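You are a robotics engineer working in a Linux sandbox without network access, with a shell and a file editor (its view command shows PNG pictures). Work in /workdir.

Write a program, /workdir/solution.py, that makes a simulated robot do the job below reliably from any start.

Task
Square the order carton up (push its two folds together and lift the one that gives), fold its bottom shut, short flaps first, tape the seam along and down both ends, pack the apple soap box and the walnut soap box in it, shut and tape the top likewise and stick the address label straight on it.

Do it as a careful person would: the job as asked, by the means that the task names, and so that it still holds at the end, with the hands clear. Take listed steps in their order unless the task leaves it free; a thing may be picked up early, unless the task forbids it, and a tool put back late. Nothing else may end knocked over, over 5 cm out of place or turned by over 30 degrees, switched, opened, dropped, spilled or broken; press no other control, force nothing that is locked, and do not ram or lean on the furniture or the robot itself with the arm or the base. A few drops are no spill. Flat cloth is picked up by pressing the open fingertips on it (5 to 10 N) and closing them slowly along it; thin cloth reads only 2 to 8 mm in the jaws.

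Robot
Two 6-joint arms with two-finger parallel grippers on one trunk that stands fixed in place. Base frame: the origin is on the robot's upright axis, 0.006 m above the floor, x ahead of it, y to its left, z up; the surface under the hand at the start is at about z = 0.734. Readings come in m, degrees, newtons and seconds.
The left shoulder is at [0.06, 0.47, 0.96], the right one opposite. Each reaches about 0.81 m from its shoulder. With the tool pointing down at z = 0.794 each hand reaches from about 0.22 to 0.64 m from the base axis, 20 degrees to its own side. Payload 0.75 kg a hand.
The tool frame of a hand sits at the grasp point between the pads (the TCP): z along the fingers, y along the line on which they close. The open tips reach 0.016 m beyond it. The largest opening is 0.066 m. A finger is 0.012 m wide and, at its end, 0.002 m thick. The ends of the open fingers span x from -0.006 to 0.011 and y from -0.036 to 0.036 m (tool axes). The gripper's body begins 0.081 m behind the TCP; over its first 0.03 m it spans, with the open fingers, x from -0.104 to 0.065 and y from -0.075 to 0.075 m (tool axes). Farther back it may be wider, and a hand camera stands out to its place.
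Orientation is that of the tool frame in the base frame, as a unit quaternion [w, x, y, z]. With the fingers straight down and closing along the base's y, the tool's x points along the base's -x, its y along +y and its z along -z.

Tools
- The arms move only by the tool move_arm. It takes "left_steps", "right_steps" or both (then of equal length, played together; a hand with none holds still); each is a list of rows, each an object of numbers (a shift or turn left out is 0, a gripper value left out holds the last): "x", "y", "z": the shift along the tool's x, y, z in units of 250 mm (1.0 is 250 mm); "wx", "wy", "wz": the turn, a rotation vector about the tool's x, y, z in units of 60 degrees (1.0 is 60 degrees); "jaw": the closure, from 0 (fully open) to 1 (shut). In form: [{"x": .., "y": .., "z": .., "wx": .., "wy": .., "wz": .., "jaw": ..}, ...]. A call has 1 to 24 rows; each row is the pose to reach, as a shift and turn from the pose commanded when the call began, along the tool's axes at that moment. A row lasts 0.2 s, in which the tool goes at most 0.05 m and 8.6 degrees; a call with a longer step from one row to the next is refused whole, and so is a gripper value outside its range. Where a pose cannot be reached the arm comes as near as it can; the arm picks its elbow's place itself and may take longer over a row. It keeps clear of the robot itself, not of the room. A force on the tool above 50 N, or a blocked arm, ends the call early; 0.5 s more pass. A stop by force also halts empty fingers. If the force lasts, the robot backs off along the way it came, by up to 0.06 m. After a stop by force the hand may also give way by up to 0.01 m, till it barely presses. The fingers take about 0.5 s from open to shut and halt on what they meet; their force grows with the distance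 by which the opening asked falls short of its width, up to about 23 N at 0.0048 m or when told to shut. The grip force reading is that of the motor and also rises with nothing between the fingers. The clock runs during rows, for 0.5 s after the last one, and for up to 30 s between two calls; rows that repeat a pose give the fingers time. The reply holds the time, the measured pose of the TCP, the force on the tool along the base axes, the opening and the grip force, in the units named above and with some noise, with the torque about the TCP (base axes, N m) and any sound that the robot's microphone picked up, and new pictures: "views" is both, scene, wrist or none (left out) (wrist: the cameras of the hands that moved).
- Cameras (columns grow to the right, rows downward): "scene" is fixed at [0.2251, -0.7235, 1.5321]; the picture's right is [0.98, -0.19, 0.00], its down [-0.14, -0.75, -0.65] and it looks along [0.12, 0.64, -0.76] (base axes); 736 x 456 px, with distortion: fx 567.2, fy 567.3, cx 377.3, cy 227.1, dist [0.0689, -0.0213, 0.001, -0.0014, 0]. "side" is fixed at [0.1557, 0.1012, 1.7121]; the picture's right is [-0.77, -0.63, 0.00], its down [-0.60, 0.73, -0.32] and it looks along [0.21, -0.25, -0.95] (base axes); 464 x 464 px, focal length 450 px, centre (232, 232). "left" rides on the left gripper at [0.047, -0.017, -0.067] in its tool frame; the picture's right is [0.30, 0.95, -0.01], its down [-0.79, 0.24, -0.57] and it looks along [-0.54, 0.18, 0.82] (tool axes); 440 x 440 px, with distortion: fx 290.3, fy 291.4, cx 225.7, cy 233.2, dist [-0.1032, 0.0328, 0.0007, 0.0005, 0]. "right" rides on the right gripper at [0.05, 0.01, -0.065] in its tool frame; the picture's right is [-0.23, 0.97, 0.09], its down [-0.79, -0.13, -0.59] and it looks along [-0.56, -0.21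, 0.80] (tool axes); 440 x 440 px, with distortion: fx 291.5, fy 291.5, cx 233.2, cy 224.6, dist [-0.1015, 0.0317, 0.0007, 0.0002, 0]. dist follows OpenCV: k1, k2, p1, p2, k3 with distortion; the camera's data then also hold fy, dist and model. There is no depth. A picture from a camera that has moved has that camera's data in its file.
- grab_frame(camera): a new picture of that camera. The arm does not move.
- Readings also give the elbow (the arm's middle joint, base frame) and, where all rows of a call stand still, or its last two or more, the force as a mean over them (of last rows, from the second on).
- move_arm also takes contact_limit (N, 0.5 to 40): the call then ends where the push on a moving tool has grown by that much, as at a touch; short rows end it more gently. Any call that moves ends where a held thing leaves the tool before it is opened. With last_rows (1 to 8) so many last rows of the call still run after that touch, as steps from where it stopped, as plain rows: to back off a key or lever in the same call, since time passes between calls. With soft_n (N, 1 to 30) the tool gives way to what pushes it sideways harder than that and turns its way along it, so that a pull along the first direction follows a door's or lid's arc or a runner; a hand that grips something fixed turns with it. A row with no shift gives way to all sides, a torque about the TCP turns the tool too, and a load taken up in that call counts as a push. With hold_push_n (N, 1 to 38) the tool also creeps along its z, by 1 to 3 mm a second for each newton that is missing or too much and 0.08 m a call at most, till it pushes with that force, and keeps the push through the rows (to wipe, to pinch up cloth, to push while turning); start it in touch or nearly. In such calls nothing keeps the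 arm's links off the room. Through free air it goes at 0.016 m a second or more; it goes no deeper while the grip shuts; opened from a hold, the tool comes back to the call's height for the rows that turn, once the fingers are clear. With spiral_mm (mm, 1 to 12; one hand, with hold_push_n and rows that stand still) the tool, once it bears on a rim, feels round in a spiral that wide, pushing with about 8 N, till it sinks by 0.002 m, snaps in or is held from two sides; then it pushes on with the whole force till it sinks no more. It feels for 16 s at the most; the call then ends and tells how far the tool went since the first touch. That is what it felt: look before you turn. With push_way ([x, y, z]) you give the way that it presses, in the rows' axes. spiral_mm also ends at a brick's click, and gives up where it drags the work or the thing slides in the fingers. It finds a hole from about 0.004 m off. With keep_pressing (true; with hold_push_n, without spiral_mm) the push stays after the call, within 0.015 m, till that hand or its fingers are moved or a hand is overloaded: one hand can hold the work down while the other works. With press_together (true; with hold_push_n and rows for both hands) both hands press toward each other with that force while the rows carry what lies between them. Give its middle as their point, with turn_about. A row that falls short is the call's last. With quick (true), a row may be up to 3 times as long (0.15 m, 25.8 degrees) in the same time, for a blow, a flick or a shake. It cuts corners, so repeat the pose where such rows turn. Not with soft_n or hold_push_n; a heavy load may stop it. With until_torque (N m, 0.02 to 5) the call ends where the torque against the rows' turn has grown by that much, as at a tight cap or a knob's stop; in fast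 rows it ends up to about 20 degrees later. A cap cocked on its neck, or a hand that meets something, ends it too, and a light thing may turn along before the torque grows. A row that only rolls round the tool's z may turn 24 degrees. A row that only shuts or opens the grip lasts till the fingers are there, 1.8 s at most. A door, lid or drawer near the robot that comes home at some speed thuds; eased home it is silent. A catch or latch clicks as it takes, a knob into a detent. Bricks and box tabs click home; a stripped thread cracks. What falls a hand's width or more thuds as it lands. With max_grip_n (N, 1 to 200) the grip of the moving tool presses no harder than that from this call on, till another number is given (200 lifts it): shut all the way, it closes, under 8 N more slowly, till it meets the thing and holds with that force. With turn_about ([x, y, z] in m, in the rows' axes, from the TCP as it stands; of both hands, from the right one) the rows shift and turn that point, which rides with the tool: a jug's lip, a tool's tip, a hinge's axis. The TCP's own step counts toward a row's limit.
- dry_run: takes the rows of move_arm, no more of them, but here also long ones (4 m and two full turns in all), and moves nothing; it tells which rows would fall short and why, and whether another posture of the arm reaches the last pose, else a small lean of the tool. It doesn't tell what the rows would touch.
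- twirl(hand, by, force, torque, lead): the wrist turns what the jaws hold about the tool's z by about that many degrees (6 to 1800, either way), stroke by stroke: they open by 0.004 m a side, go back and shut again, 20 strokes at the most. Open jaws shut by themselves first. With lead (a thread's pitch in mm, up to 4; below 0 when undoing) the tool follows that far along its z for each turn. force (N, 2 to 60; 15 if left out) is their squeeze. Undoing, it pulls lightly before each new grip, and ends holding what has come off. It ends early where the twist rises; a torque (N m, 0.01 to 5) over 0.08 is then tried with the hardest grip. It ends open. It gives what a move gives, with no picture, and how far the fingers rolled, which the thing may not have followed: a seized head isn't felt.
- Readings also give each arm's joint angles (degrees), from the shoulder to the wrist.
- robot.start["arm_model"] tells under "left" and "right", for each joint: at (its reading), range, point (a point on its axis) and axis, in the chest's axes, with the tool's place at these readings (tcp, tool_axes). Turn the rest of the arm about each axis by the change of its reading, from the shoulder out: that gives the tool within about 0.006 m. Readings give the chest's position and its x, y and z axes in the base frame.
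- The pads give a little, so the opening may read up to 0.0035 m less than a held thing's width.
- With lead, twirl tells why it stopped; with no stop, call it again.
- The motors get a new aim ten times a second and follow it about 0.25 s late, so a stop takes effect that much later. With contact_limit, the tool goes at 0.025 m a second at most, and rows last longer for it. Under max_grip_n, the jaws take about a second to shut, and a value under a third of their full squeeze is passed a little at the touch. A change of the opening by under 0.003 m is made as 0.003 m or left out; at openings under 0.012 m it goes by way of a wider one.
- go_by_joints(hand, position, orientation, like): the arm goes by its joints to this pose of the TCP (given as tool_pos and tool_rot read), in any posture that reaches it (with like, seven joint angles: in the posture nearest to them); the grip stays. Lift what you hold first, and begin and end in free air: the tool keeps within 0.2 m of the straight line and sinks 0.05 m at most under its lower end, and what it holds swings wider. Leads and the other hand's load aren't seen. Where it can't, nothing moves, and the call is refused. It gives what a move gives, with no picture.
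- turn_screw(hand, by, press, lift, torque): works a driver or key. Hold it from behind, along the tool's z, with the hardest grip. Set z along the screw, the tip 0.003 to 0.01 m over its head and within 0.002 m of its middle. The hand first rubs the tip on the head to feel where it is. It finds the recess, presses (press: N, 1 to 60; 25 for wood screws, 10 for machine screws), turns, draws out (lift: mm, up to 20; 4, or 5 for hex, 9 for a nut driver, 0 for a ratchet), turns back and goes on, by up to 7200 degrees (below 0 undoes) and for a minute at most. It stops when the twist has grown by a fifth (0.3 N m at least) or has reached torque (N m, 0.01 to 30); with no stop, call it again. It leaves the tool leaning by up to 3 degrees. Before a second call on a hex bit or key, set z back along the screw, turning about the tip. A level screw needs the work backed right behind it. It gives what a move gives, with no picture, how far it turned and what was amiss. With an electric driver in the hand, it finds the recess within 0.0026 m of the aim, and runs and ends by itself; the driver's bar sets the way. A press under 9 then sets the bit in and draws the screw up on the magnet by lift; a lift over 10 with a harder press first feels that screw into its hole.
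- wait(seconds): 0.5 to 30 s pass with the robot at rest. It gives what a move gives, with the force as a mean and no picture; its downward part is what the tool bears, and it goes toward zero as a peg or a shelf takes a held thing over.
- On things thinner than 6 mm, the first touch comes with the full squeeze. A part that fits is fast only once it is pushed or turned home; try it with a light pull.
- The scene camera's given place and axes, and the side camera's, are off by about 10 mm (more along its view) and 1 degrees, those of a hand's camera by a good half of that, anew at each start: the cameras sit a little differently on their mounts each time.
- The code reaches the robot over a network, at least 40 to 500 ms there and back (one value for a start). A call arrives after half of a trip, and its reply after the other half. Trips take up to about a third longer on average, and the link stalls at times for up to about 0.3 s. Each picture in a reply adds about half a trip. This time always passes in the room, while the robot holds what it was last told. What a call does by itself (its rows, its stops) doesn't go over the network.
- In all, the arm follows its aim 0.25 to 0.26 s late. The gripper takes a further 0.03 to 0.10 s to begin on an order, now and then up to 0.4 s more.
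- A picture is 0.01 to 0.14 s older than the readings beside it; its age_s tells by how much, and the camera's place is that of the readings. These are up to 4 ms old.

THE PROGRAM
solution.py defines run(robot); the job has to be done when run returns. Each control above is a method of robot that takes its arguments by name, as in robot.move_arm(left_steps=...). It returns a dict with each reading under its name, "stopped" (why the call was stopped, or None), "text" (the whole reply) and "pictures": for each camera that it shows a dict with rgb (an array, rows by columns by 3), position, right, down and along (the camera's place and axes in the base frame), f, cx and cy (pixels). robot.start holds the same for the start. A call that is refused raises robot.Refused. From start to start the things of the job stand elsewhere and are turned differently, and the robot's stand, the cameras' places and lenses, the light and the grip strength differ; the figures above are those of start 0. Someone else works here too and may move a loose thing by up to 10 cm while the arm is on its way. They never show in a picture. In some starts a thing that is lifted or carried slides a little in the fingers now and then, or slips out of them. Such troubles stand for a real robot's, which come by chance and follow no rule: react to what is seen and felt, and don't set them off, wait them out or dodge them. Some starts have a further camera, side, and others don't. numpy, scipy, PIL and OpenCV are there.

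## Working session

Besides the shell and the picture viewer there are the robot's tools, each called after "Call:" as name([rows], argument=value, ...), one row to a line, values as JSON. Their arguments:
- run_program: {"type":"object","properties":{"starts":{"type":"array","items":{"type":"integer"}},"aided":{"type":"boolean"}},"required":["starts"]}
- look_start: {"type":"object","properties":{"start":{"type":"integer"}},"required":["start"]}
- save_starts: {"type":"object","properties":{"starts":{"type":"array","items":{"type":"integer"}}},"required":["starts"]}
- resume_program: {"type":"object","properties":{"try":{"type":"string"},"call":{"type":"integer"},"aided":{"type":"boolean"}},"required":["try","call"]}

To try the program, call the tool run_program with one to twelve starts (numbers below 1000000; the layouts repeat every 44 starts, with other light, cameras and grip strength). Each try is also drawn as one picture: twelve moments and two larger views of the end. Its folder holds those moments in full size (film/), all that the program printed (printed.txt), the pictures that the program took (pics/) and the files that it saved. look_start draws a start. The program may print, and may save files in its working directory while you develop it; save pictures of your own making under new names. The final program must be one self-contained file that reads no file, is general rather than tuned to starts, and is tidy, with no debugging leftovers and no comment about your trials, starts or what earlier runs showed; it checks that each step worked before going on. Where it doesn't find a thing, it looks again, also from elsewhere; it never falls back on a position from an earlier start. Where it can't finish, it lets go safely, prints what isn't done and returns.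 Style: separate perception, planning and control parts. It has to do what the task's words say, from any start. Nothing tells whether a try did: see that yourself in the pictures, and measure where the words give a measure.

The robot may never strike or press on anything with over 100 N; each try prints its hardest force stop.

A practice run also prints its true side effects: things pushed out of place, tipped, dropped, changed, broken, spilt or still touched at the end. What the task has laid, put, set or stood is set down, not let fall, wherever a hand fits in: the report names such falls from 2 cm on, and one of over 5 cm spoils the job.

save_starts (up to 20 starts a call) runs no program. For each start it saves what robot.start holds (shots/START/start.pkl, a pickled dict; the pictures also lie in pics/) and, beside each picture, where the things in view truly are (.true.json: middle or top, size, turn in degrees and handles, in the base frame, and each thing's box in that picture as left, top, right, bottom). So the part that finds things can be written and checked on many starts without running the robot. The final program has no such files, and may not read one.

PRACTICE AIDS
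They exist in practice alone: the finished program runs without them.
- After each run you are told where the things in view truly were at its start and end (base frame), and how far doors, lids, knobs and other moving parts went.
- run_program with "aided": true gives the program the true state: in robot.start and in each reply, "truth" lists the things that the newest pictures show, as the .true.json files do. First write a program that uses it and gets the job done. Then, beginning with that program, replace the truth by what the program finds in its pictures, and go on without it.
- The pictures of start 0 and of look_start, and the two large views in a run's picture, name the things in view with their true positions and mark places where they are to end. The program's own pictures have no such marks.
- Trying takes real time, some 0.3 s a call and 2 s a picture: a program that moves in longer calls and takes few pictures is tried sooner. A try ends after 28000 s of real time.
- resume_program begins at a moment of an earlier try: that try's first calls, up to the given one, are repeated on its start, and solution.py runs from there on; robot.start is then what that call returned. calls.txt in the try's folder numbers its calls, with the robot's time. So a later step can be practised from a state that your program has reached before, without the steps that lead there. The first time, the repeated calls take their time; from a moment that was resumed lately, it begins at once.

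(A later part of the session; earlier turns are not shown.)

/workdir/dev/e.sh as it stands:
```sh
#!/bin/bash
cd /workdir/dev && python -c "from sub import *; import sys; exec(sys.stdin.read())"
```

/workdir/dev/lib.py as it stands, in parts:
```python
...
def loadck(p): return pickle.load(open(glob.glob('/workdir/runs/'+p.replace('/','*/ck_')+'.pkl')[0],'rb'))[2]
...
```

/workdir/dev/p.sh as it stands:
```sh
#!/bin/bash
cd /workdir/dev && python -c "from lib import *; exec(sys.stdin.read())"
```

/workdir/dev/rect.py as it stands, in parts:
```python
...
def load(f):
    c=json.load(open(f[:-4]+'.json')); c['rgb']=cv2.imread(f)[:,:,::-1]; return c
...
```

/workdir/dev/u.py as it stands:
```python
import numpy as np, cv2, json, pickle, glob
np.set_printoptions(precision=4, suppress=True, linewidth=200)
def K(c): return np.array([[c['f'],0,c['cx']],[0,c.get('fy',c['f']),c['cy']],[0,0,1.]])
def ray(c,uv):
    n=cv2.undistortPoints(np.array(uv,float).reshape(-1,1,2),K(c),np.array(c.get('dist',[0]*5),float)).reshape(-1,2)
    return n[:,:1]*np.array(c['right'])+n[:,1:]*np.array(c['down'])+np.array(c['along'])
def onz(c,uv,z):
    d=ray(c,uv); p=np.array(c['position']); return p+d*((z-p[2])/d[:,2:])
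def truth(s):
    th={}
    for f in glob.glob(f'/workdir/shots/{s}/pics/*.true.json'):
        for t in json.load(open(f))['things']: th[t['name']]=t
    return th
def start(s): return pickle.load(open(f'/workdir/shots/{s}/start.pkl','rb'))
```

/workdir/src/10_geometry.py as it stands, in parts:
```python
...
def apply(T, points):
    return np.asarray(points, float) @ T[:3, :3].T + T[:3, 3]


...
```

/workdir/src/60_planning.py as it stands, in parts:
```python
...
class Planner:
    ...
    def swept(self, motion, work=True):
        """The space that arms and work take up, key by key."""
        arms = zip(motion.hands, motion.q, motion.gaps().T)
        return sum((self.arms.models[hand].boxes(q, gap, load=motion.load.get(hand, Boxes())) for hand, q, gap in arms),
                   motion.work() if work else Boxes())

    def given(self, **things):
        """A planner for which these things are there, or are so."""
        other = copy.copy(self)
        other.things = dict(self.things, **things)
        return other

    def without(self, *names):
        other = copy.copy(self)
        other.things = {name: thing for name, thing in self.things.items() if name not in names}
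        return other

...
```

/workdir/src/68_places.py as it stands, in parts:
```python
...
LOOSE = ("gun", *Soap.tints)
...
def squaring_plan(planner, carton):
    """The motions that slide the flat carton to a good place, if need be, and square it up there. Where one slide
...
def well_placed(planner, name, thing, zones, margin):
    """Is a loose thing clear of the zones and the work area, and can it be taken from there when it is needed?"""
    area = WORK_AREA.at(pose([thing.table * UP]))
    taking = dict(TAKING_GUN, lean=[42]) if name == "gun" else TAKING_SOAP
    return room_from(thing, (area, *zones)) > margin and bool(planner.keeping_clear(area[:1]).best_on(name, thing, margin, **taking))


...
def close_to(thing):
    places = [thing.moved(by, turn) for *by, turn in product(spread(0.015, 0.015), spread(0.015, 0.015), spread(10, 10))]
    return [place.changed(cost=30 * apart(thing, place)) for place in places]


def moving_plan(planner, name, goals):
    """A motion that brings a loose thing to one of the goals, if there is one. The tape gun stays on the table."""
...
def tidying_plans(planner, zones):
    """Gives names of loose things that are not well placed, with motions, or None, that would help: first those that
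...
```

```bash
cd /workdir && cat src/80_job.py src/90_run.py
```

```text
# ======================================================================================
# The job
# ======================================================================================

TABLE_GUESS = 0.737
SEARCHES = {  # where on the table to search: the thing at the middle of that area, its half size, turns and step
    "carton": (LyingCarton(0.39, -0.13, -90, TABLE_GUESS), (0.22, 0.3), (42, 3.5), 0.012),
    "leaflet": (Leaflet(0.75, -0.15, -90, TABLE_GUESS), (0.2, 0.4), (40, 4), 0.012),
    "feeder": (Feeder(0.5, 0.15, -90, TABLE_GUESS), (0.27, 0.4), (64, 8), 0.009),
    "gun": (Gun(0.46, -0.55, 10, TABLE_GUESS), (0.22, 0.22), (77, 7), 0.009),
    **{name: (Soap(0.45, 0.1, 0, TABLE_GUESS).changed(tint=tint), (0.3, 0.45), (84, 12), 0.007) for name, tint in Soap.tints.items()}}


class Worker:
    """Looking and reaching, as all steps of the job use them."""

    def __init__(self, robot):
        self.robot, self.things, self.views = robot, {}, []
        self.carried = {}  # for a hand: the name of a thing, how it lay, and the hand's pose on it
        self.calibration = Calibration(robot.start["pictures"])
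        self.fixed = [name for name in self.calibration.cameras if name not in HANDS]
        self.arms = Arms(robot, self.calibration.arms)
        self.planner = Planner(self.arms, self.things)
        self.mounts = {hand: inverse(self.arms.read_pose(hand)) @ self.view(hand, robot.start).given for hand in HANDS}
        eyes = [self.view(camera, robot.start).eye for camera in self.fixed]
        self.rest = {hand: resting_posture(hand, eyes) for hand in HANDS}

    def view(self, camera, reply=None, margin=0.008):
        picture = (reply or self.robot.grab_frame(camera=camera))["pictures"][camera]
        joints, gaps = ({hand: read(hand) for hand in HANDS} for read in (self.arms.joints, self.arms.opening))
        return self.calibration.prepare(View(camera, picture, joints, gaps), margin)

    def look(self, *hands, margin=0.008):
        return [self.view(camera, margin=margin) for camera in (*self.fixed, *hands)]

    def go(self, hand, q, gap=None):
        gap = self.arms.gap[hand] if gap is None else gap
        if abs(q - self.arms.goal[hand]).max() > 0.002 or gap != self.arms.gap[hand]:
            laden = len(self.arms.load[hand].half) > 0
            path, room = self.planner.route(hand, q, np.maximum((self.arms.gap[hand], gap), laden * self.arms.opening(hand)))
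            self.arms.travel(hand, path, gap, np.clip((room[1:] + room[:-1]) / 0.06, 0.4, 0.6 if laden else 1.0))

    def approach(self, motion):
        """Bring the hands to where a motion begins, the one whose place is free first."""
        moves = list(zip(motion.hands, (q[0] for q in motion.q), motion.keys[0].gap))
        moves.sort(key=lambda move: -self.arms.models[move[0]].boxes(*move[1:]).clearance(self.arms.boxes(OTHER[move[0]])))
        for move in moves:
            self.go(*move)

    def park(self, *hands):
        for hand in hands:
            if abs(self.rest[hand] - self.arms.goal[hand]).max() > 0.01:
                self.go(hand, self.rest[hand])
                self.arms.restate(hand)

    def look_at(self, hand, target, distances=(0.25, 0.4), slant=0.4, way=-UP):
        poses = self.planner.viewpoints(hand, self.mounts[hand], target, distances, slant, 250, way)
        self.approach(self.planner.choose("look there", poses, margin=0.03))
        return self.view(hand)

    def search(self, name, views):
        thing, half, turns, step = SEARCHES[name]
        table = self.things["carton"].table if self.things else TABLE_GUESS
        return locate(turned(thing.changed(table=table), *turns), views, half, step, 5)

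    def showing(self, name, views):
        """The views, less the parts in which other things stand in front of this one."""
        others = sum((thing.solids() for other, thing in self.things.items() if other != name), Boxes())
        return [view.past(others, self.things[name].solids().corners().mean((0, 1))) for view in views]

    def in_place(self, name, *hands):
        """Do the cameras, from where they are, show a thing about where it is expected?"""
        views = self.showing(name, self.look(*hands))
        found = follow(self.things[name], views, 0)
        return convincing(found, views) or apart(found, self.things[name]) < 0.014 and agreement(found, views)[0] > CHANCE

    def track(self, name, *hands, **expected):
        """Find a thing where it is expected, else round about, else from other places. Gives it as it is now."""
        thing = self.things[name] = self.things[name].changed(**expected)
        self.views = self.look(*hands)
        for wide in (0, 1, 1, 2, 2):
            views = self.showing(name, self.views)
            found = follow(thing, views, wide)
            CMP(name, found, views)  #D
            if convincing(found, views):
                self.things[name] = found
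                return found
            if wide:
                free = [hand for hand in HANDS if self.arms.free(hand)]
                if not free:
                    break
                hand = min(free, key=lambda hand: np.linalg.norm(Arm(hand).shoulder - thing.place) - 0.2 * (hand in hands))
                self.park(*set(free) - {hand})
                close = self.look_at(hand, thing.solids().corners().mean((0, 1)), (0.3, 0.45))
                self.park(hand)
                self.views = [close] + self.look()
        raise Trouble(f"the {name} is not to be seen")

    def track_after(self, name, motion, **expected):
        """Find a thing where a motion should have left it."""
        T = motion.keys[-1].work.T[0] @ inverse(motion.keys[0].work.T[0]) @ self.things[name].T
        return self.track(name, *motion.hands, x=T[0, 3], y=T[1, 3], yaw=azimuth(T[:3, 0]), **expected)

    def notice_changes(self):
        """Has a loose thing gone from its place to another one that the last views show?"""
        moved = False
        for name in {*LOOSE, "feeder"} & set(self.things):
            thing, views = self.things[name], self.showing(name, self.views)
            if not convincing(thing, views):
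                found = follow(thing, views, 1)
                better = agreement(found, views)[0] > 0.6 and evidence(found, views) > evidence(thing, views) + 12
                if better and convincing(found, views) and apart(found, thing) > 0.012:
                    D("moved!", name); CMP(name, found, views)  #D
                    self.things[name], moved = found, True
        return moved

    def reach(self, purpose, name, make, **choices):
        """Choose a motion on a thing and go to its start. Look again from there, and start anew if anything has moved."""
        for _ in range(4):
            before = self.things[name]
            motion = self.planner.choose(purpose, self.planner.options(name, before, make, **choices), [name])
            D(purpose, {k: v for k, v in motion.choice.items() if np.isscalar(v) or k == 'styles'}, motion.cost)  #D
            self.approach(motion)
            if apart(before, self.track(name, *filter(self.arms.free, motion.hands))) < 0.01 and not self.notice_changes():
                exact = next(alternatives(make, self.things[name], **only(motion.choice)))
                if effort(exact.keys[0].T, motion.keys[0].T, 0.03, 18).max() < 1:
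                    self.approach(motion)  # a hand may have gone to look
                    self.arms.start(exact)
                    return exact
        raise Trouble(f"the {name} doesn't stay where it is")

    def holds(self, hand, thing):
        return abs(self.arms.opening(hand) + 0.001 - thing.breadth) < 0.006

    def take_hold(self, hand, name):
        self.arms.grip(hand, self.things[name].squeeze)
        if not self.holds(hand, self.things[name]):
            raise Trouble(f"the {name} is not between the fingers")

    def take(self, name, **skill):
        motion = self.reach(f"take the {name}", name, **skill)
        hand, thing = motion.hands[0], self.things[name]
        self.arms.play(motion, 0)
        self.arms.true_up([hand])
        self.take_hold(hand, name)
        self.carried[hand] = name, self.things.pop(name), motion.grip
        self.arms.carry(hand, thing.solids().at(inverse(thing.T @ motion.grip)), thing.weight)
        self.arms.play(motion, 1)

    def put_back(self, hand):
        """Lay what the hand carries where it lay, or else find where it has fallen."""
        name, thing, grip = self.carried[hand]
        if self.holds(hand, thing):
            ways = alternatives(laying, thing=close_to(thing), hand=[hand], grip=[grip])
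            motion = self.planner.choose(f"put the {name} back", ways, margin=0)
            self.approach(motion)
            self.arms.true_up([hand])
            self.arms.play(motion, 0)
            self.things[name] = motion.choice["thing"]
        else:
            motion, below = None, self.arms.pose(hand) @ inverse(grip)
            self.things[name] = thing.changed(x=below[0, 3], y=below[1, 3], yaw=azimuth(below[:3, 0]))
        del self.carried[hand]
        self.arms.release(hand, thing.gap)
        if motion:
            self.arms.play(motion, 1)

    def withdraw(self):
        """Stop pushing, let go of what is not being carried, and draw the hands back from whatever they touch."""
        with suppress(Trouble):  # a stop ends the push as well
            self.arms.play(self.arms.here(HANDS).to(force=0, rows=4))
        for hand in HANDS:
            if self.arms.free(hand) and self.arms.opening(hand) > self.arms.gap[hand] + 0.003:
                self.arms.release(hand, min(self.arms.opening(hand) + 0.02, OPEN))
            if self.arms.boxes(hand).clearance(self.planner.obstacles([hand])) < 0.015:
                self.arms.play(self.planner.retreat(hand))

    def let_go(self):
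        """From whatever the hands were doing, put down what they carry and bring them clear."""
        self.withdraw()
        self.park(*set(HANDS) - set(self.carried))
        for hand in list(self.carried):
            self.put_back(hand)
            self.park(hand)

    def calibration_views(self, hand, carton, count=7):
        """Pictures of the flat carton from postures that differ as much as they can."""
        postures = np.zeros((0, 6))
        for farthest, slant in ((0.45, 0.6), (0.55, 0.8), (0.62, 0.9), (0.7, 0.9)):
            if len(postures) < 30:
                poses = self.planner.viewpoints(hand, self.mounts[hand], carton.middle[:3, 3], (farthest - 0.17, farthest), slant, 400)
                q = np.reshape([motion.q[0][0] for motion in self.planner.feasible(poses, margin=0.05)], (-1, 6))
                postures = np.vstack([postures, q[(headroom(q) > 10) & (abs(q[:, 3]) < 1.7) & (abs(q[:, 4]) > 0.25)]])
        chosen = [postures[0]]
        for _ in range(count):
            chosen.append(postures[np.linalg.norm((postures[:, None] - chosen) * [2, 2, 2, 1, 1.5, 0.6], axis=2).min(1).argmax()])
        views = []
        for q in sorted(chosen[1:], key=lambda q: q[5]):
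            self.go(hand, q)
            views.append(self.view(hand, margin=0.025))
        self.park(hand)
        return views

    def calibrate(self):
        """Find the errors of the arms' and cameras' readings, and the table's height, from the flat carton."""
        self.things.clear()
        first = self.search("carton", [self.view(self.fixed[0], self.robot.start, 0.025)])
        self.things.update(carton=first, unexplored=Unexplored(0, 0, 0, TABLE_GUESS))
        for hand in HANDS:
            self.arms.restate(hand)
        self.park(*HANDS)
        for enough in (0.72, 0.62, 0.5):
            views = self.look(margin=0.025)
            finds = [refine(first, views[:1])] + [self.search("carton", [view]) for view in views]
            carton = max(finds, key=lambda find: max(evidence(find, [view]) for view in views) * resemblance(find, views))
            for hand in HANDS:
                views += self.calibration_views(hand, carton)
            carton = self.calibration.begin(carton, views, self.mounts)
            CMP("carton", carton, views)  #D
            if all(agreement(carton, [view for view in views if view.name == hand])[0] > enough for hand in HANDS):
                self.things["carton"] = self.calibration.balance(carton, views)
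                return views
            self.calibration.adopt(0 * self.calibration.x)
            first = carton
        raise Trouble("the flat carton is not to be found")

    def survey(self):
        """Find all the things and the table's edge, and refine the calibration on them."""
        earlier = self.calibrate()
        views, missing, table = self.look(), list(SEARCHES)[1:], self.things["carton"].table
        for scatter in (0, 0.1, 0.1):
            for hand, spots in (("left", ((0.42, 0.28), (0.42, 0.05))), ("right", ((0.46, -0.53),))):
                spots = self.planner.random.uniform(-scatter, scatter, 2) + spots
                views += [self.look_at(hand, np.array([x, y, table]), (0.4, 0.48), 0.25) for x, y in spots]
                self.park(hand)
            for name in list(missing):
                thing = self.search(name, views)
                CMP(name, thing, views)  #D
                if convincing(thing, views):
                    self.things[name] = thing
                    missing.remove(name)
            if not missing:
                break
        if set(missing) - {"leaflet"}:
            raise Trouble("not to be found: " + ", ".join(missing))
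        del self.things["unexplored"]
        things = self.calibration.improve(list(self.things.values()), earlier + views, (3, 2, 1.5, 1))
        self.things.update(zip(list(self.things), things))
        self.planner.table_edge = table_edge(things, earlier + views)
        D("edge", self.planner.table_edge[:2, [0, 3]].ravel())  #D


def run(robot):
    job = Job(robot)

    def succeeds(*actions):
        try:
            for action in actions:
                action()
        except Exception as trouble:  # whatever has gone wrong, the hands must end up clear
            D(traceback.format_exc())  #D
            print("Trouble:", trouble)
            return False
        return True

    for k, (_, step) in enumerate(job.steps()):
        if not succeeds(step) and not any(succeeds(job.recover, step) for _ in range(5)):
            succeeds(job.let_go) or succeeds(job.withdraw)
            print("Not done:", "; ".join(words for words, _ in job.steps()[k:]))
            return
    print("The carton is packed, taped and labelled.")
```

```bash
cd /workdir && cat src/85_steps.py
```

```text
class Job(Worker):
    """The steps of the job. Each looks, plans, acts and checks what came of it."""

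    gun_home = held = None  # where the tape gun lay at first, and how it sits in the hand
    pinch = None  # how the fingers sit on the label
    raised = -0.001  # how much higher than its cut edge the flat carton is pushed
    nudged = False  # the feeder is pushed once at most, so that it stays about where it stood

    def steps(self):
        return [("find the things", self.survey),
                ("make room", self.make_room),
                ("square the carton up", self.square),
                ("stand it bottom up", self.stand_up),
                ("fold the bottom's short flaps", partial(self.fold, SHORT)),
                ("shut and tape the bottom", self.shut),
                ("turn the carton over", self.turn_over),
                ("pack the apple soap box", partial(self.pack, "apple", -1)),
                ("pack the walnut soap box", partial(self.pack, "walnut", 1)),
                ("fold the top's short flaps", partial(self.fold, SHORT)),
                ("shut and tape the top", self.shut),
                ("lay the label on the carton", self.lay_label),
                ("press the label on", self.press_label),
                ("leave the tape gun as it lay", self.restore_gun)]

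    def recover(self):
        """After a step has gone wrong: bring the hands clear, see anew how everything stands, and tidy up."""
        self.let_go()
        if self.planner.table_edge is not None:
            self.things["carton"] = with_flaps_found(self.track("carton"), SHORT + LONG, self.views)
            for name in set(self.things) - {"carton", "leaflet"}:
                if name in Soap.tints and self.things["carton"].below and self.packed(name):
                    del self.things[name]
                else:
                    with suppress(Trouble):  # it is looked for again when it is needed
                        self.track(name)
            self.tidy()

    def shift(self, name, plan):
        """Push, drag or carry a thing as planned."""
        self.park(*set(HANDS) - set(plan.hands))
        motion, hand = self.reach(f"move the {name}", name, plan.make, **only(plan.choice)), plan.hands[0]
        if name == "gun":
            self.gun_home = self.gun_home or self.things["gun"]
        self.arms.play(motion, 0)
        self.arms.true_up(plan.hands)
        if plan.make is moving:
            self.take_hold(hand, name)
        self.arms.play(motion, 1)
        ST(*plan.hands)  #D
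        if plan.make is moving:
            self.arms.release(hand, motion.keys[-1].gap[0])
        else:
            self.arms.catch_up(plan.hands)
            ST(*plan.hands)  #D
        self.arms.play(motion, 2)
        self.track_after(name, motion)

    def tidy(self, *motions):
        """Put the loose things where they are to hand, and out of the way of the work and of these motions."""
        zones = [self.planner.swept(motion) for motion in motions]
        for _ in range(8):
            name, plan = next(((name, plan) for name, plan in tidying_plans(self.planner, zones) if plan), (None, None))
            if not plan:
                break
            with suppress(NoWay):  # it has been moved meanwhile
                self.shift(name, plan)
        D("astray", [name for name in LOOSE if name in self.things and not well_placed(self.planner, name, self.things[name], zones, 0.01)].__repr__())  #D
        self.park(*HANDS)

    def nudge_feeder(self):
        plan = not self.nudged and nudging_plan(self.planner, self.things["feeder"])
        if plan:
            self.nudged = True
            self.shift("feeder", plan)

    def make_room(self):
        for _ in range(6):
            motions = squaring_plan(self.planner.without(*LOOSE), self.things["carton"])
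            D("plan", [m.cost for m in motions], motions[-1].keys[0].work.T[0, :2, 3], azimuth(motions[-1].keys[0].work.T[0, :3, 0]))  #D
            self.tidy(*motions)
            if not self.planner.best(motions[:1], ("carton", *HANDS)):  # something could not be put out of the way
                motions = squaring_plan(self.planner, self.things["carton"])
            if motions[0].make is squaring:
                return self.nudge_feeder()
            self.shift("carton", motions[0])
        raise Trouble("the flat carton doesn't get to where it can be squared up")

    def square(self):
        for _ in range(6):
            carton = self.things["carton"]
            if carton.corner > 66:
                return
            flat = carton.corner < 10
            if flat and not self.planner.best_on("carton", carton, **SQUARING):
                self.make_room()
            motion = self.reach("square the carton up", "carton", raised=[self.raised if flat else -0.005], **SQUARING)
            self.arms.play(motion, 0)
            self.arms.true_up(HANDS, 0.0008)
            self.arms.play(motion, 1)
            wider = self.arms.spread()
            D("-- wider", wider); ST(); self.look(); TR()  #D
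            if flat and not -0.009 < wider < 0.013:  # the pad has slid over the carton, or has lifted all of it
                self.raised = max(self.raised + (0.001 if wider > 0 else -0.0015), -0.005)
                if wider > 0:
                    self.arms.play(motion, 1, back=True)
                outward = np.outer([-0.02, 0.02], carton.T[:3, 0])
                self.arms.play(self.arms.here(HANDS).to(force=0, rows=3).by(outward, step=0.007).by(0.05 * UP))
                self.track("carton", *HANDS, corner=10)
                continue
            self.arms.play(motion, 2)
            self.arms.wait(6)
            D("-- over"); ST(); self.look(); TR()  #D
            self.arms.play(motion, 3)
            self.track_after("carton", motion, corner=80)
            TR(); CK("sq%d" % _)  #D
        raise Trouble("the carton doesn't stay open")

    def turn_carton(self, station, after, way):
        goal = station.find(self.planner, self.things["carton"], after, way)
        motion = self.reach("turn the carton", "carton", goal=[goal], **way)
        for phase in range(4):
            self.arms.play(motion, phase)
            D("  spread", self.arms.spread())  #D
            if self.arms.spread() < -0.02:
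                raise Trouble("the carton is not between the hands")
        self.arms.play(motion, 4)
        self.things["carton"] = goal
        self.track("carton", *HANDS)

    def bring(self, station):
        for _ in range(4):
            carton = self.things["carton"]
            if station.cost(self.planner, carton) < np.inf:
                return
            if carton.flaps[list(SHORT)].min() < 45:  # there is no room for the hands above the ends
                self.turn_carton(station, carton, CARRYING)
                continue
            goal = station.find(self.planner, carton, carton, SLIDING)
            self.shift("carton", self.planner.best_on("carton", carton, goal=[goal], **SLIDING))
            D("slid", goal.place[:2], goal.yaw, "err", (self.things["carton"].place - goal.place)[:2] * 1e3, self.things["carton"].yaw - goal.yaw)  #D
        raise Trouble("the carton doesn't get to where it is needed")

    def stand_up(self):
        if isinstance(self.things["carton"], LyingCarton):
            for _ in range(3):
                carton = self.things["carton"]
                plan = not can_stand_up(self.planner, carton) and shoving_plan(self.planner, carton)
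                if not plan:
                    break
                self.shift("carton", plan)
            self.turn_carton(FOLDING_STATION, carton.erect(), STANDING_UP)

    def turn_over(self):
        if not self.things["carton"].below:
            self.bring(FLIPPING_STATION)
            self.turn_carton(PACKING_STATION, flipped(self.things["carton"]), dict(LIFTING, turn=(180, -180)))

    def hard_enough(self, motion):
        """A folding motion that has begun, with as much force as the creases turn out to need."""
        hard, choice = 1.0, motion.choice
        while self.arms.spread(2) > 0.006 + 0.002 * len(choice["flaps"]):
            hard += 0.3
            if hard > 2:
                self.arms.play(motion, 0, 1, back=True)
                raise Trouble("a flap doesn't give")
            motion = folding(self.things["carton"], hard=hard, **choice)
            self.arms.play(motion.end_of(1))
            D("  harder", hard, self.arms.spread(2))  #D
        return motion

    def come_loose(self, motion):
        """A fingertip can catch in a flap and lift the carton; pressing that flap far in again levers it out."""
        for _ in range(2):
            if self.in_place("carton", *HANDS):
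                return
            D("! come loose")  #D
            self.arms.play(motion, 3, back=True)
            self.arms.play(motion.end_of(2))
            self.arms.play(motion, 3)

    def fold(self, flaps):
        """Fold the short flaps in together, or the long ones in turn."""
        station, rest, enough = (FOLDING_STATION, 90, 81) if flaps == SHORT else (SHUTTING_STATION, 54, 42)
        for _ in range(6):
            standing = tuple(flap for flap in flaps if self.things["carton"].flaps[flap] < enough)[:1 + (flaps == SHORT)]
            if not standing:
                return
            self.bring(station)
            motion = self.reach("fold the flaps", "carton", **FOLDING[standing])
            self.arms.play(motion, 0)
            self.arms.true_up(HANDS)
            self.arms.play(motion, 1)
            ST(); self.look(); TR(); D("  spread", self.arms.spread())  #D
            motion = self.hard_enough(motion)
            self.arms.play(motion, 2)
            self.arms.wait(4)
            ST(); self.look(); TR()  #D
            self.arms.play(motion, 3)
            self.things["carton"] = self.things["carton"].folded(standing, rest)
            if standing == SHORT:
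                self.come_loose(motion)
            self.things["carton"] = with_flaps_found(self.track("carton", *HANDS), flaps, self.views)
            D("flaps", self.things["carton"].flaps); TR()  #D
        raise Trouble("the flaps don't stay folded")

    def measure_gun(self):
        """The left hand looks how the tape gun sits in the right one."""
        held, ahead = self.held.changed(tool=self.arms.pose("right")), seam_of(self.things["carton"])[1]
        for _ in range(3):
            views = [self.look_at("left", apply(held.T, Gun.roll), (0.25, 0.34), 0.15,
                                  unit(-ahead - 0.75 * held.T[:3, 2] - 0.7 * UP))] + self.look()
            found = max((refine(other, views, (9, 6, 4, 2, 1.3, 1), y=0.005, aside=0.003)
                         for other in turned(held.moved((0, 0), 14), 21, 7)),
                        key=lambda other: evidence(other, views))
            D("held", found.x, found.y, found.yaw, found.aside, [np.round(agreement(found, [v]), 2) for v in views], resemblance(found, views)); DRAW("held", views, found)  #D
            if "red tape gun" in PX.fresh: D("  true middle", (apply(inverse(found.T), PX.truth["red tape gun"]["centre"]) * 1e3 - 29 * UP).round())  #D
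            if convincing(found, views):
                self.held = found.changed(tool=np.eye(4), x=found.x - 0.003)  # it creeps out of the fingers a little
                self.arms.load["right"] = self.held.solids()
                return
        raise Trouble("the tape gun doesn't sit right in the hand")

    def stroke(self, *without):
        strokes = alternatives(carton=[self.things["carton"]], held=[self.held], pull=[1.2], **TAPING)
        return self.planner.choose("tape the seam", strokes, ["carton", *without], margin=0)

    def restore_gun(self):
        for _ in range(3):
            gun = self.things["gun"]
            if np.linalg.norm(gun.place - self.gun_home.place) < 0.032 and abs(wrap(gun.yaw - self.gun_home.yaw)) < 20:
                return self.park("right")
            plan = moving_plan(self.planner, "gun", close_to(self.gun_home))
            if plan:
                self.shift("gun", plan)
        raise Trouble("the tape gun doesn't get back to its place")

    def stick(self, stroke):
        """Begin the taping stroke, and again with more force, till the tape is heard to unwind."""
        for firm in (5.5, 6.3, 7.0):
            stroke.choice["firm"], self.arms.heard = firm, ""
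            motion = taping(**stroke.choice)
            self.arms.start(motion)
            self.arms.play(motion, 0)
            if "rip" in self.arms.heard:
                return
        raise Trouble("the tape doesn't stick")

    def roll(self, stroke, *phases):
        """Play phases of the taping stroke. Where the roller falls behind, give it more room at an edge, or else pull harder."""
        for phase in phases:
            self.arms.heard, caught = "", False
            for attempt in range(5):
                motion = taping(**stroke.choice)
                keys = [key for key in motion.keys if key.phase == phase]
                self.arms.play(motion if not attempt or phase == 4 and caught else motion.end_of(phase), phase)
                before, wanted, now = (apply(T @ inverse(self.held.grip), Gun.roller)
                                       for T in (keys[-2].T[0], keys[-1].T[0], self.arms.pose("right")))
                behind = (wanted - now) @ unit(wanted - before)
                top, a = seam_of(self.things["carton"]); D("  roller", phase, (np.array([a, UP, np.cross(UP, a)]) @ (now - top) * 1e3).round(), "behind", behind, "pull", stroke.choice["pull"])  #D
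                if behind < 0.005:
                    break
                caught = behind > {1: 0.008, 2: np.inf, 3: 0.008, 4: 0.03}[phase]
                self.held.x -= 0.004 * caught
                stroke.choice["pull"] += 0.3 if caught else min(100 * behind, 1.5)
            else:
                raise Trouble("the tape gun's roller doesn't get on")
            at_first, snapped, _ = self.arms.heard.partition("snap")
            if "rip" not in at_first or snapped and phase in (2, 3):
                raise Trouble("the tape doesn't run off in one piece")

    def tape(self):
        """With the gun at the far end, the left hand shuts the flaps; it makes way when the tape holds them."""
        self.approach(self.stroke())
        self.arms.true_up(["right"])
        self.measure_gun()
        astride = self.reach("hold the flaps down", "carton", **HOLDING_ASTRIDE)
        self.arms.play(astride, 0)
        self.things["carton"] = self.things["carton"].folded()
        carton = self.track("carton", "left")
        stroke = self.stroke("left")
        beside = self.planner.keeping_clear(self.planner.swept(stroke, work=False))
        aside = beside.choose("hold the carton", alternatives(carton=[carton], **HOLDING_ASIDE), ["carton", "right"], margin=0)
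        self.stick(stroke)
        self.roll(stroke, 1, 2)
        self.look("left"); TR()  #D
        self.arms.play(astride, 1)
        self.approach(aside)
        self.arms.true_up(["left"])
        self.arms.play(aside, 0)
        self.roll(stroke, 3, 4)
        self.things["carton"] = carton.folded().changed(strips=carton.strips + 1)
        self.arms.play(stroke, 5)
        self.arms.play(stroke, 6)
        self.arms.play(aside, 1)

    def sees_tape(self, hand):
        """The hand looks, from up to three places, whether the tape runs down the end wall on its side."""
        carton = self.things["carton"]
        wall = carton.walls()[wall_for(hand, carton, SHORT)]
        seen = any(shows_tape(wall, self.look_at(hand, apply(wall, 0.02 * UP), (0.16, 0.3), 0.25, unit(wall[:3, 1] - 0.8 * UP)))
                   for _ in range(3))
        self.park(hand)
        return seen

    def is_taped(self):
        """Where the pictures leave a doubt, it takes a second strip that is heard to run off in one piece."""
        strips = self.things["carton"].strips
        return strips > 1 or strips and all(map(self.sees_tape, HANDS))

    def shut(self):
        while not self.is_taped():
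            self.fold(LONG)
            self.bring(TAPING_STATION)
            self.park("left")
            CK("long%d" % STEP[0])  #D
            self.take("gun", **TAKING_GUN)
            _, gun, grip = self.carried["right"]
            self.gun_home, self.held = self.gun_home or gun, HeldGun(np.degrees(np.arcsin(grip[0, 2])))
            self.tape()
            self.let_go()
            self.track("gun")

    def packed(self, name):
        """Look into the carton from above: does this soap box lie in it?"""
        carton = self.things["carton"]
        return lies_in(carton, Soap.tints[name], self.look_at("left", carton.place, (0.3, 0.36), 0.04))

    def pack(self, name, slot):
        if name not in self.things:
            return
        self.bring(PACKING_STATION)
        self.park("right")
        self.take(name, **TAKING_SOAP)
        self.look("left")  #D
        motion = self.reach("reach into the carton", "carton", hand=["left"], slot=[slot], **PACKING)
        self.arms.play(motion, 0)
        ST("left"); self.look("left"); TR()  #D
        soap = self.carried.pop("left")[1]
        self.arms.release("left")
        self.arms.play(motion, 1)
        if not self.packed(name):
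            self.things[name] = soap
            raise Trouble(f"the {name} soap box is not in the carton")

    def take_label(self):
        self.track("carton")
        self.bring(LABEL_STATION)
        self.park("right")
        motion = self.reach("take the label", "feeder", **TAKING_LABEL)
        self.arms.play(motion, 0)
        self.arms.true_up(["left"])
        self.arms.grip("left")
        self.arms.play(motion, 1)
        self.pinch = label_grip(motion.choice["swing"], motion.choice["roll"])
        self.arms.carry("left", Label.local_solids.at(inverse(self.pinch) @ about(0 * X, X, -SAG) @ pose(Label.length / 2 * Y)), 0)

    def measure_label(self, bend):
        """The right hand looks how the label sits in the left one, which holds it at this slope."""
        tool = self.arms.pose("left")
        T = self.arms.load["left"].at(tool).T[0]
        expected = Label(*T[:2, 3], azimuth(T[:3, 0]), T[2, 3]).changed(slope=bend + SAG)
        variants = [variant.changed(droop=droop) for variant in turned(expected, 24, 4) for droop in spread(8, 8)]
        for _ in range(3):
            views = [self.look_at("right", T[:3, 3], (0.2, 0.3), 0.15, unit(-T[:3, 2] - UP))] + self.look()
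            label = locate(variants, views, (0.02, 0.02), 0.005, table=0.005, slope=6, droop=6)
            CMP("label", label, views)  #D
            if resemblance(label, views) > 0.4:
                self.pinch = inverse(label.changed(droop=0).T @ pose(-Label.length / 2 * Y, rotation(X, label.slope - bend))) @ tool
                return
        self.arms.release("left")
        raise Trouble("the label is not in the hand")

    def lower_label(self):
        """The right hand holds the label's far end down while the left fingers come off its glue."""
        choice = self.reach("lay the label on the carton", "carton", grip=[self.pinch], **LAYING_LABEL).choice
        self.measure_label(choice["bend"])
        carton = self.track("carton", "right")
        motion = laying_label(carton, **dict(choice, grip=self.pinch))
        self.arms.start(motion)
        self.arms.play(motion, 0)
        spots = [(0.045 * choice["way"], 0.04), (0.025 * choice["way"], 0.04)]
        presses = alternatives(carton=[carton], hand=["right"], spots=[spots], **PRESSING)
        press = self.planner.choose("hold the label down", presses, ["carton"])
        self.approach(press)
        self.arms.play(press, 0)
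        label = self.arms.load["left"]
        self.arms.carry("left", Boxes(), 0)
        self.arms.play(motion, 1)
        self.arms.grip("left")  # till the label is seen on the carton, it may have stayed on a finger
        self.arms.carry("left", label, 0)
        self.arms.play(press, 1)

    def label_on_top(self):
        """The label as it lies on the carton, if it does."""
        self.park("left")
        self.look_at("right", seam_of(self.things["carton"])[0], (0.24, 0.3), 0.1)
        carton = self.track("carton", "right")
        x, y, top = seam_of(carton)[0]
        label = follow(Label(x, y, carton.yaw + 90, top), self.views, wide=0)
        CMP("label", label, self.views)  #D
        return label if convincing(label, self.views) else None

    def lay_label(self):
        for _ in range(3):
            if self.pinch is not None and self.label_on_top():
                return self.arms.release("left")
            if self.arms.free("left"):
                self.take_label()
            self.lower_label()
        raise Trouble("the label doesn't stay on the carton")

    def press_label(self):
        spots = [(way * along, gap) for way, gap in ((1, 0.018), (-1, 0.052)) for along in spread(0.048, 0.016)]
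        self.arms.play(self.reach("press the label on", "carton", hand=["right"], spots=[spots], **PRESSING))
        label = self.label_on_top()
        self.park("right")
        if not label or abs(wrap(label.yaw - self.things["carton"].yaw, 90)) > 6:
            raise Trouble("the label doesn't lie straight on the carton")
```

```bash
cd /workdir && cat dev/lib.py | head -80; cat dev/mock.py
```

```text
import os; os.environ["OMP_NUM_THREADS"]=os.environ["OPENBLAS_NUM_THREADS"]="1"
import sys,glob; sys.path.insert(0,'/workdir/dev')
import pickle,json,time
from u import truth,start
for f in sorted(glob.glob(os.environ.get('SRC','/workdir/src')+'/*.py')): exec(compile(open(f).read(),f,'exec'))
np.set_printoptions(precision=4, suppress=True, linewidth=220)
def out(n,im): cv2.imwrite('/workdir/pics/'+n+'.png',im[:,:,::-1])
def mkview(cam,pic,rd): return View(cam,pic,{h:np.radians(np.delete(rd[h+'_joint angles'],2)) for h in HANDS},{h:rd[h+'_finger_gap'] for h in HANDS})
def dots(v,*sets,sc=2):
    im=cv2.resize(v.rgb,None,fx=sc,fy=sc,interpolation=cv2.INTER_CUBIC); m=cv2.resize((~v.clear).astype(np.uint8),im.shape[1::-1],interpolation=cv2.INTER_NEAREST)>0; im[m,2]=im[m,2]//2+90
    for P,col in zip(sets,((0,255,0),(0,128,255),(255,255,0))):
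        for u in v.project(P):
            if abs(u).max()<3000: cv2.circle(im,tuple((((u+.5)*sc-.5)*8).astype(int)),9,col,-1,cv2.LINE_AA,3)
    return im
def grid(ims,cols,n='m'):
    h=max(i.shape[0] for i in ims); w=max(i.shape[1] for i in ims); W=np.zeros((h*((len(ims)+cols-1)//cols),w*cols,3),np.uint8)
    for k,i in enumerate(ims): W[h*(k//cols):h*(k//cols)+i.shape[0],w*(k%cols):w*(k%cols)+i.shape[1]]=i
    out(n,W)
def readlog(run):
    L=[]
    with open(glob.glob(f'/workdir/runs/{run}*/log.pkl')[0] if '_' not in str(run) else f'/workdir/runs/{run}/log.pkl','rb') as f:
        while True:
            try: L.append(pickle.load(f))
            except EOFError: return L
def logview(e,x=None):
    cal=Calibration(e['cams']); cal.seats=e.get('seats') or cal.seats; cal.adopt(e['cal'] if x is None else x); v=mkview(e['cam'],dict(e['pic'],rgb=cv2.imdecode(e['pic']['rgb'],1)),e['read']); v.n=e['n']
    v.truth={t['name'].replace('order carton ',''):t for t in e['truth'] or []}; v.cal=cal; v.things={}; v.force=e['force']
    for n,(c,d) in e['things'].items(): t=v.things[n]=object.__new__(globals()[c]); vars(t).update(d)
    return cal.prepare(v)
def logviews(run,a=0,b=9999): return [logview(e) for e in readlog(run) if 'cam' in e and a<=e['n']<=b]
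def over(v,*things,size=400,pad=25):
    im=v.rgb.copy(); im[~v.clear,2]=im[~v.clear,2]//2+70; P=np.vstack([t.outline().points[v.sees(t.outline(),t.solids())] for t in things]); u=v.project(P)
    lo,hi=np.clip(u.min(0)-pad,0,v.size-60).astype(int),np.clip(u.max(0)+pad,60,v.size).astype(int); sc=size/(hi-lo).max()
    im=cv2.warpAffine(im,np.array([[sc,0,-sc*lo[0]],[0,sc,-sc*lo[1]]]),(size,size),flags=cv2.INTER_CUBIC)
    for p in (u-lo)*sc:
        if abs(p).max()<3000: cv2.circle(im,tuple((p*8).astype(int)),7,(0,255,0),-1,cv2.LINE_AA,3)
    return im
import types; sys.modules['sol']=sys.modules[__name__]
exec(open('/workdir/dev/why.py').read())
def D(*a): print(*a)
def loadck(p): return pickle.load(open(glob.glob('/workdir/runs/'+p.replace('/','*/ck_')+'.pkl')[0],'rb'))[2]
def state(s,k=None):
    import mock,__main__; __main__.MJob=mock.MJob
    return pickle.load(open(f'/tmp/mock_{s}_{k}.pkl' if k else f'/tmp/fail_{s}.pkl','rb'))
def truegun(t,guess):
    from scipy.optimize import least_squares
    H=np.array([-.0935,-.0173,0.]); c=np.array(t['centre']); h=np.array(t['handles'][0])
    def res(r):
        R=guess[:3,:3]@Rotation.from_rotvec(r).as_matrix()
        return np.r_[(c+R@H-h)*1e3/.4,(np.degrees(np.arccos(R[2,2]))-t.get('tilt',0))/.3,np.hypot(*R[:2,0])*wrap(azimuth(R[:,0])-t['yaw'])/.3,r]
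    R=guess[:3,:3]@Rotation.from_rotvec(least_squares(res,np.zeros(3)).x).as_matrix()
    return pose(c-R@[0,0,.029],R)
from mockbot import *
from multiprocessing import Pool
import traceback,lib
LL=pickle.load(open('/workdir/dev/layouts.pkl','rb'))
class MJob(Job):
    def look(s,*h,**k): return []
    def view(s,c,*a,**k): return Job.view(s,c,*a,**k) if a else None
    def track(s,name,*h,**e): s.things[name]=s.things[name].changed(**e); return s.things[name]
    def survey(s):
        for n in SEARCHES: s.things[n]=SEARCHES[n][0].changed(**dict(zip(('x','y','yaw','table'),LL[s.s][n])))
        s.planner.table_edge=pose((min(t.solids().corners()[...,0].min() for t in s.things.values())-.01,0,0)); s.park(*HANDS)
exec(open('/workdir/dev/mock_more.py').read())
def one(a):
    s,first,last=a; L=[]; t0=time.time(); lib.D=lambda *x:L.append(' '.join(str(list(y.values()) if isinstance(y,dict) else np.round(y,2) if isinstance(y,(float,list,np.ndarray)) else y) for y in x))
    if first:
        try: j=pickle.load(open(f'/tmp/mock_{s}_{first}.pkl','rb'))
        except FileNotFoundError: return f'{s} no state'
    else: j=MJob(Bot(s)); j.s=s
    j.carried=getattr(j,"carried",{})
    try:
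        for k,(w,step) in list(enumerate(j.steps()))[first:last]:
            import os
            if os.path.exists(f'/tmp/mock_{s}_{k+1}.pkl'): os.remove(f'/tmp/mock_{s}_{k+1}.pkl')
            step(); pickle.dump(j,open(f'/tmp/mock_{s}_{k+1}.pkl','wb'))
    except Trouble as e: L.append('TROUBLE %d '%k+str(e)); pickle.dump(j,open(f'/tmp/fail_{s}.pkl','wb'))
    except Exception: L.append(traceback.format_exc())
    if os.environ.get('G'): L=[l for l in L if re.search(os.environ['G']+'|TROUBLE|Trace',l)]
    return f'{s:2d} {j.robot.d["clock"]:.0f}s cpu{time.time()-t0:.0f} '+' | '.join(L).replace("'","").replace('np.float64','')
if __name__=='__main__':
    import os; first,last=map(int,sys.argv[1:3])
    for r in Pool(2).imap(one,[(s,first,last) for s in (list(map(int,sys.argv[3:])) or range(40))]): print(r)
```

```bash
cd /workdir && dev/e.sh <<'EOF'
sub(65,'''MOVING_GUN = dict(make=moving, hand=["right"], side=(1, -1), lean=(0, 15, 30, -15), tilt=(0, -10), height=[0.002])''','''MOVING_GUN = dict(make=moving, hand=["right"], side=(1, -1), lean=(0, 15, 30, -15), tilt=(0, -10, -20), turn=(0, 15, -15), height=[0.002])''')
EOF
time dev/p.sh <<'EOF'
j=loadck('129_start2200/1'); P=j.planner
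g=j.things['gun']; print(g.x,g.y,g.yaw, apply(g.T,g.hold))
t=time.time()
motions = squaring_plan(P.without(*LOOSE), j.things["carton"])
zones=[P.swept(m) for m in motions]
print(well_placed(P,'gun',g,zones,0.01))
for name,plan in tidying_plans(P,zones):
    print(name, plan and ({k:v for k,v in plan.choice.items() if np.isscalar(v)}, plan.cost, plan.choice['goal'].place, plan.choice['goal'].yaw), time.time()-t)
    if plan and name=='gun':
        goal=plan.choice['goal']
        back=moving_plan(P.given(gun=goal),'gun',close_to(g))
        print('back', back and ({k:v for k,v in back.choice.items() if np.isscalar(v)}, back.cost, (back.choice['goal'].place-g.place), back.choice['goal'].yaw-g.yaw))
        break
EOF
```

```text
0.2901514694937423 -0.5756504325230098 -52.87156666376122 [ 0.2462 -0.5462  0.7521]
False
apple None 44.13400840759277
walnut ({'hand': 'left', 'side': -1, 'lean': 0, 'height': 0.008, 'tilt': 10, 'turn': 0, 'along': 0}, np.float64(2.959801169517202), array([0.32  , 0.31  , 0.7341]), np.float64(80.45678368050018)) 45.37159848213196
gun ({'hand': 'right', 'side': 1, 'lean': -15, 'tilt': -20, 'turn': 0, 'height': 0.002}, np.float64(3.3716193560105685), array([ 0.3702, -0.6957,  0.7341]), np.float64(-52.87156666376122)) 46.76690745353699
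back ({'hand': 'right', 'side': -1, 'lean': 0, 'tilt': 0, 'turn': 0, 'height': 0.002}, np.float64(3.1293407471919563), array([ 0.015, -0.015,  0.   ]), np.float64(10.0))
real	0m47.766s
user	0m47.037s
sys	0m0.175s
```

```bash
cd /workdir/dev && cat mock_more.py && python -c "
import pickle,numpy as np
LL=pickle.load(open('layouts.pkl','rb'))
print(type(LL),len(LL))
for s in (LL if isinstance(LL,dict) else range(len(LL))): print(s,np.round(LL[s]['gun'],3))
"
```

```text
Arms.pose=Arms.target
def _grip(s,hand,force=200):
    s.follow({hand: [(s.goal[hand], 0.0, s.force[hand])] * 6}); return .022 if force==200 and hand=='right' else .053 if force<20 else .001
MJob.holds=lambda *a:True
MJob.notice_changes=lambda s:False
lib.with_flaps_found=lambda c,f,v:c
lib.follow=lambda t,v,wide:t
MJob.measure_gun=lambda s:s.look_at("left", apply(s.held.changed(tool=s.arms.pose("right")).T, Gun.roll), (0.25,0.34),0.15, unit(-seam_of(s.things["carton"])[1] - 0.75 * s.held.changed(tool=s.arms.pose("right")).T[:3, 2] - 0.7 * UP))
MJob.views=[]
lib.STEP=[0]
def _packed(s,name): s.look_at("left", s.things["carton"].place, (0.3, 0.36), 0.04); return True
MJob.packed=_packed
def _ml(s,bend):
    T = s.arms.load["left"].at(s.arms.pose("left")).T[0]; s.look_at("right", T[:3, 3], (0.2, 0.3), 0.15, unit(-T[:3, 2] - UP))
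MJob.measure_label=_ml
lib.convincing=lambda *a:True
def _ta(s,name,motion,**e):
    t=Job.track_after(s,name,motion,**e); r=np.random.default_rng(s.s+int(os.environ.get('R',0))*100+int(s.robot.d['clock']))
    if motion.make is squaring: t=t.moved(r.uniform(.02,.075)*t.T[:3,0],r.normal(-1,1)).changed(corner=86)
    else: t=t.moved(r.normal(0,.003,2),r.normal(0,1))
    s.things[name]=t; return t
MJob.track_after=_ta
lib.shows_tape=lambda *a:True
if os.environ.get('N'):
    _rng=np.random.default_rng(int(os.environ['N']))
    def _track(s,name,*h,**e):
        t=s.things[name].changed(**e); old=getattr(t,'noise',{}); new={}
        if type(t) is Carton:
            new=dict(x=_rng.normal(0,.003),y=_rng.normal(0,.003),yaw=_rng.normal(0,1),table=_rng.normal(0,.0005))
            if not t.strips: new.update({f'flap{k}':_rng.normal(0,2.) for k in range(4)})
            if not t.strips and not t.below: new['corner']=_rng.normal(-2,1.5)
        s.things[name]=t.changed(noise=new,**{k:getattr(t,k)+v-old.get(k,0)*(k not in 'xyaw') for k,v in new.items()}); return s.things[name]
    MJob.track=_track
MJob.in_place=lambda *a:True
if os.environ.get('TRAV'):
    _go=Worker.go
    def _gogo(s,hand,q,gap=None):
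        rec=[]; f=s.arms.follow; s.arms.follow=lambda t,**k:(rec.extend(t[hand]),f(t,**k)); q0,g0=s.arms.goal[hand],s.arms.gap[hand]; t0=time.time()
        try: _go(s,hand,q,gap)
        finally: del s.arms.follow
        if rec:
            Q=np.array([q0]+[r[0] for r in rec]); G=np.array([g0]+[r[1] for r in rec]); u=np.arange(0,len(Q)-.99,.25); I=lambda v:np.interp(u,np.arange(len(Q)),v)
            room=s.arms.models[hand].boxes(np.transpose([I(v) for v in Q.T]),I(G),load=s.arms.load[hand]).clearance(s.planner.obstacles([hand]))
            open(os.environ['TRAV'],'a').write('%f %f %f %d %f %d\n'%(room[0],room[-1],room.min(),len(rec),time.time()-t0,s.s))
    MJob.go=_gogo
<class 'list'> 40
0 [  0.311  -0.572 -51.577   0.734]
1 [ 0.52  -0.638 24.359  0.73 ]
2 [  0.412  -0.484 -30.199   0.739]
3 [ 0.505 -0.497 13.316  0.737]
4 [ 0.473 -0.532 -3.609  0.741]
5 [ 0.387 -0.478 54.     0.734]
6 [ 0.39  -0.529 59.36   0.742]
7 [ 0.497 -0.538 11.627  0.748]
8 [ 0.598 -0.451 41.928  0.741]
9 [ 0.458 -0.56   2.928  0.744]
10 [ 0.44  -0.486 32.117  0.743]
11 [  0.404  -0.405 -23.9     0.736]
12 [  0.433  -0.607 -27.      0.73 ]
13 [  0.519  -0.374 -29.463   0.743]
14 [  0.338  -0.52  -35.673   0.734]
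15 [ 0.407 -0.547 21.608  0.747]
16 [ 0.375 -0.567  7.663  0.733]
17 [  0.432  -0.539 -26.693   0.737]
18 [  0.43   -0.496 -17.286   0.74 ]
19 [  0.62   -0.521 -32.277   0.731]
20 [  0.379  -0.553 -25.      0.742]
21 [  0.392  -0.602 -18.      0.73 ]
22 [ 0.414 -0.467 57.715  0.743]
23 [  0.432  -0.573 -46.855   0.737]
24 [ 0.416 -0.557 -0.963  0.739]
25 [ 0.446 -0.481  8.783  0.737]
26 [ 0.423 -0.463 60.335  0.749]
27 [ 0.432 -0.507 32.     0.738]
28 [ 0.599 -0.53  52.36   0.745]
29 [  0.567  -0.526 -20.275   0.744]
30 [  0.483  -0.523 -31.206   0.736]
31 [ 0.519 -0.613 53.397  0.738]
32 [ 0.469 -0.521 -3.714  0.737]
33 [ 0.448 -0.503 -3.709  0.744]
34 [  0.369  -0.526 -27.504   0.748]
35 [ 0.404 -0.397 -2.282  0.733]
36 [  0.486  -0.463 -10.854   0.742]
37 [ 0.441 -0.479 74.977  0.745]
38 [ 0.584 -0.526 34.742  0.748]
39 [ 0.483 -0.532 27.485  0.747]
```

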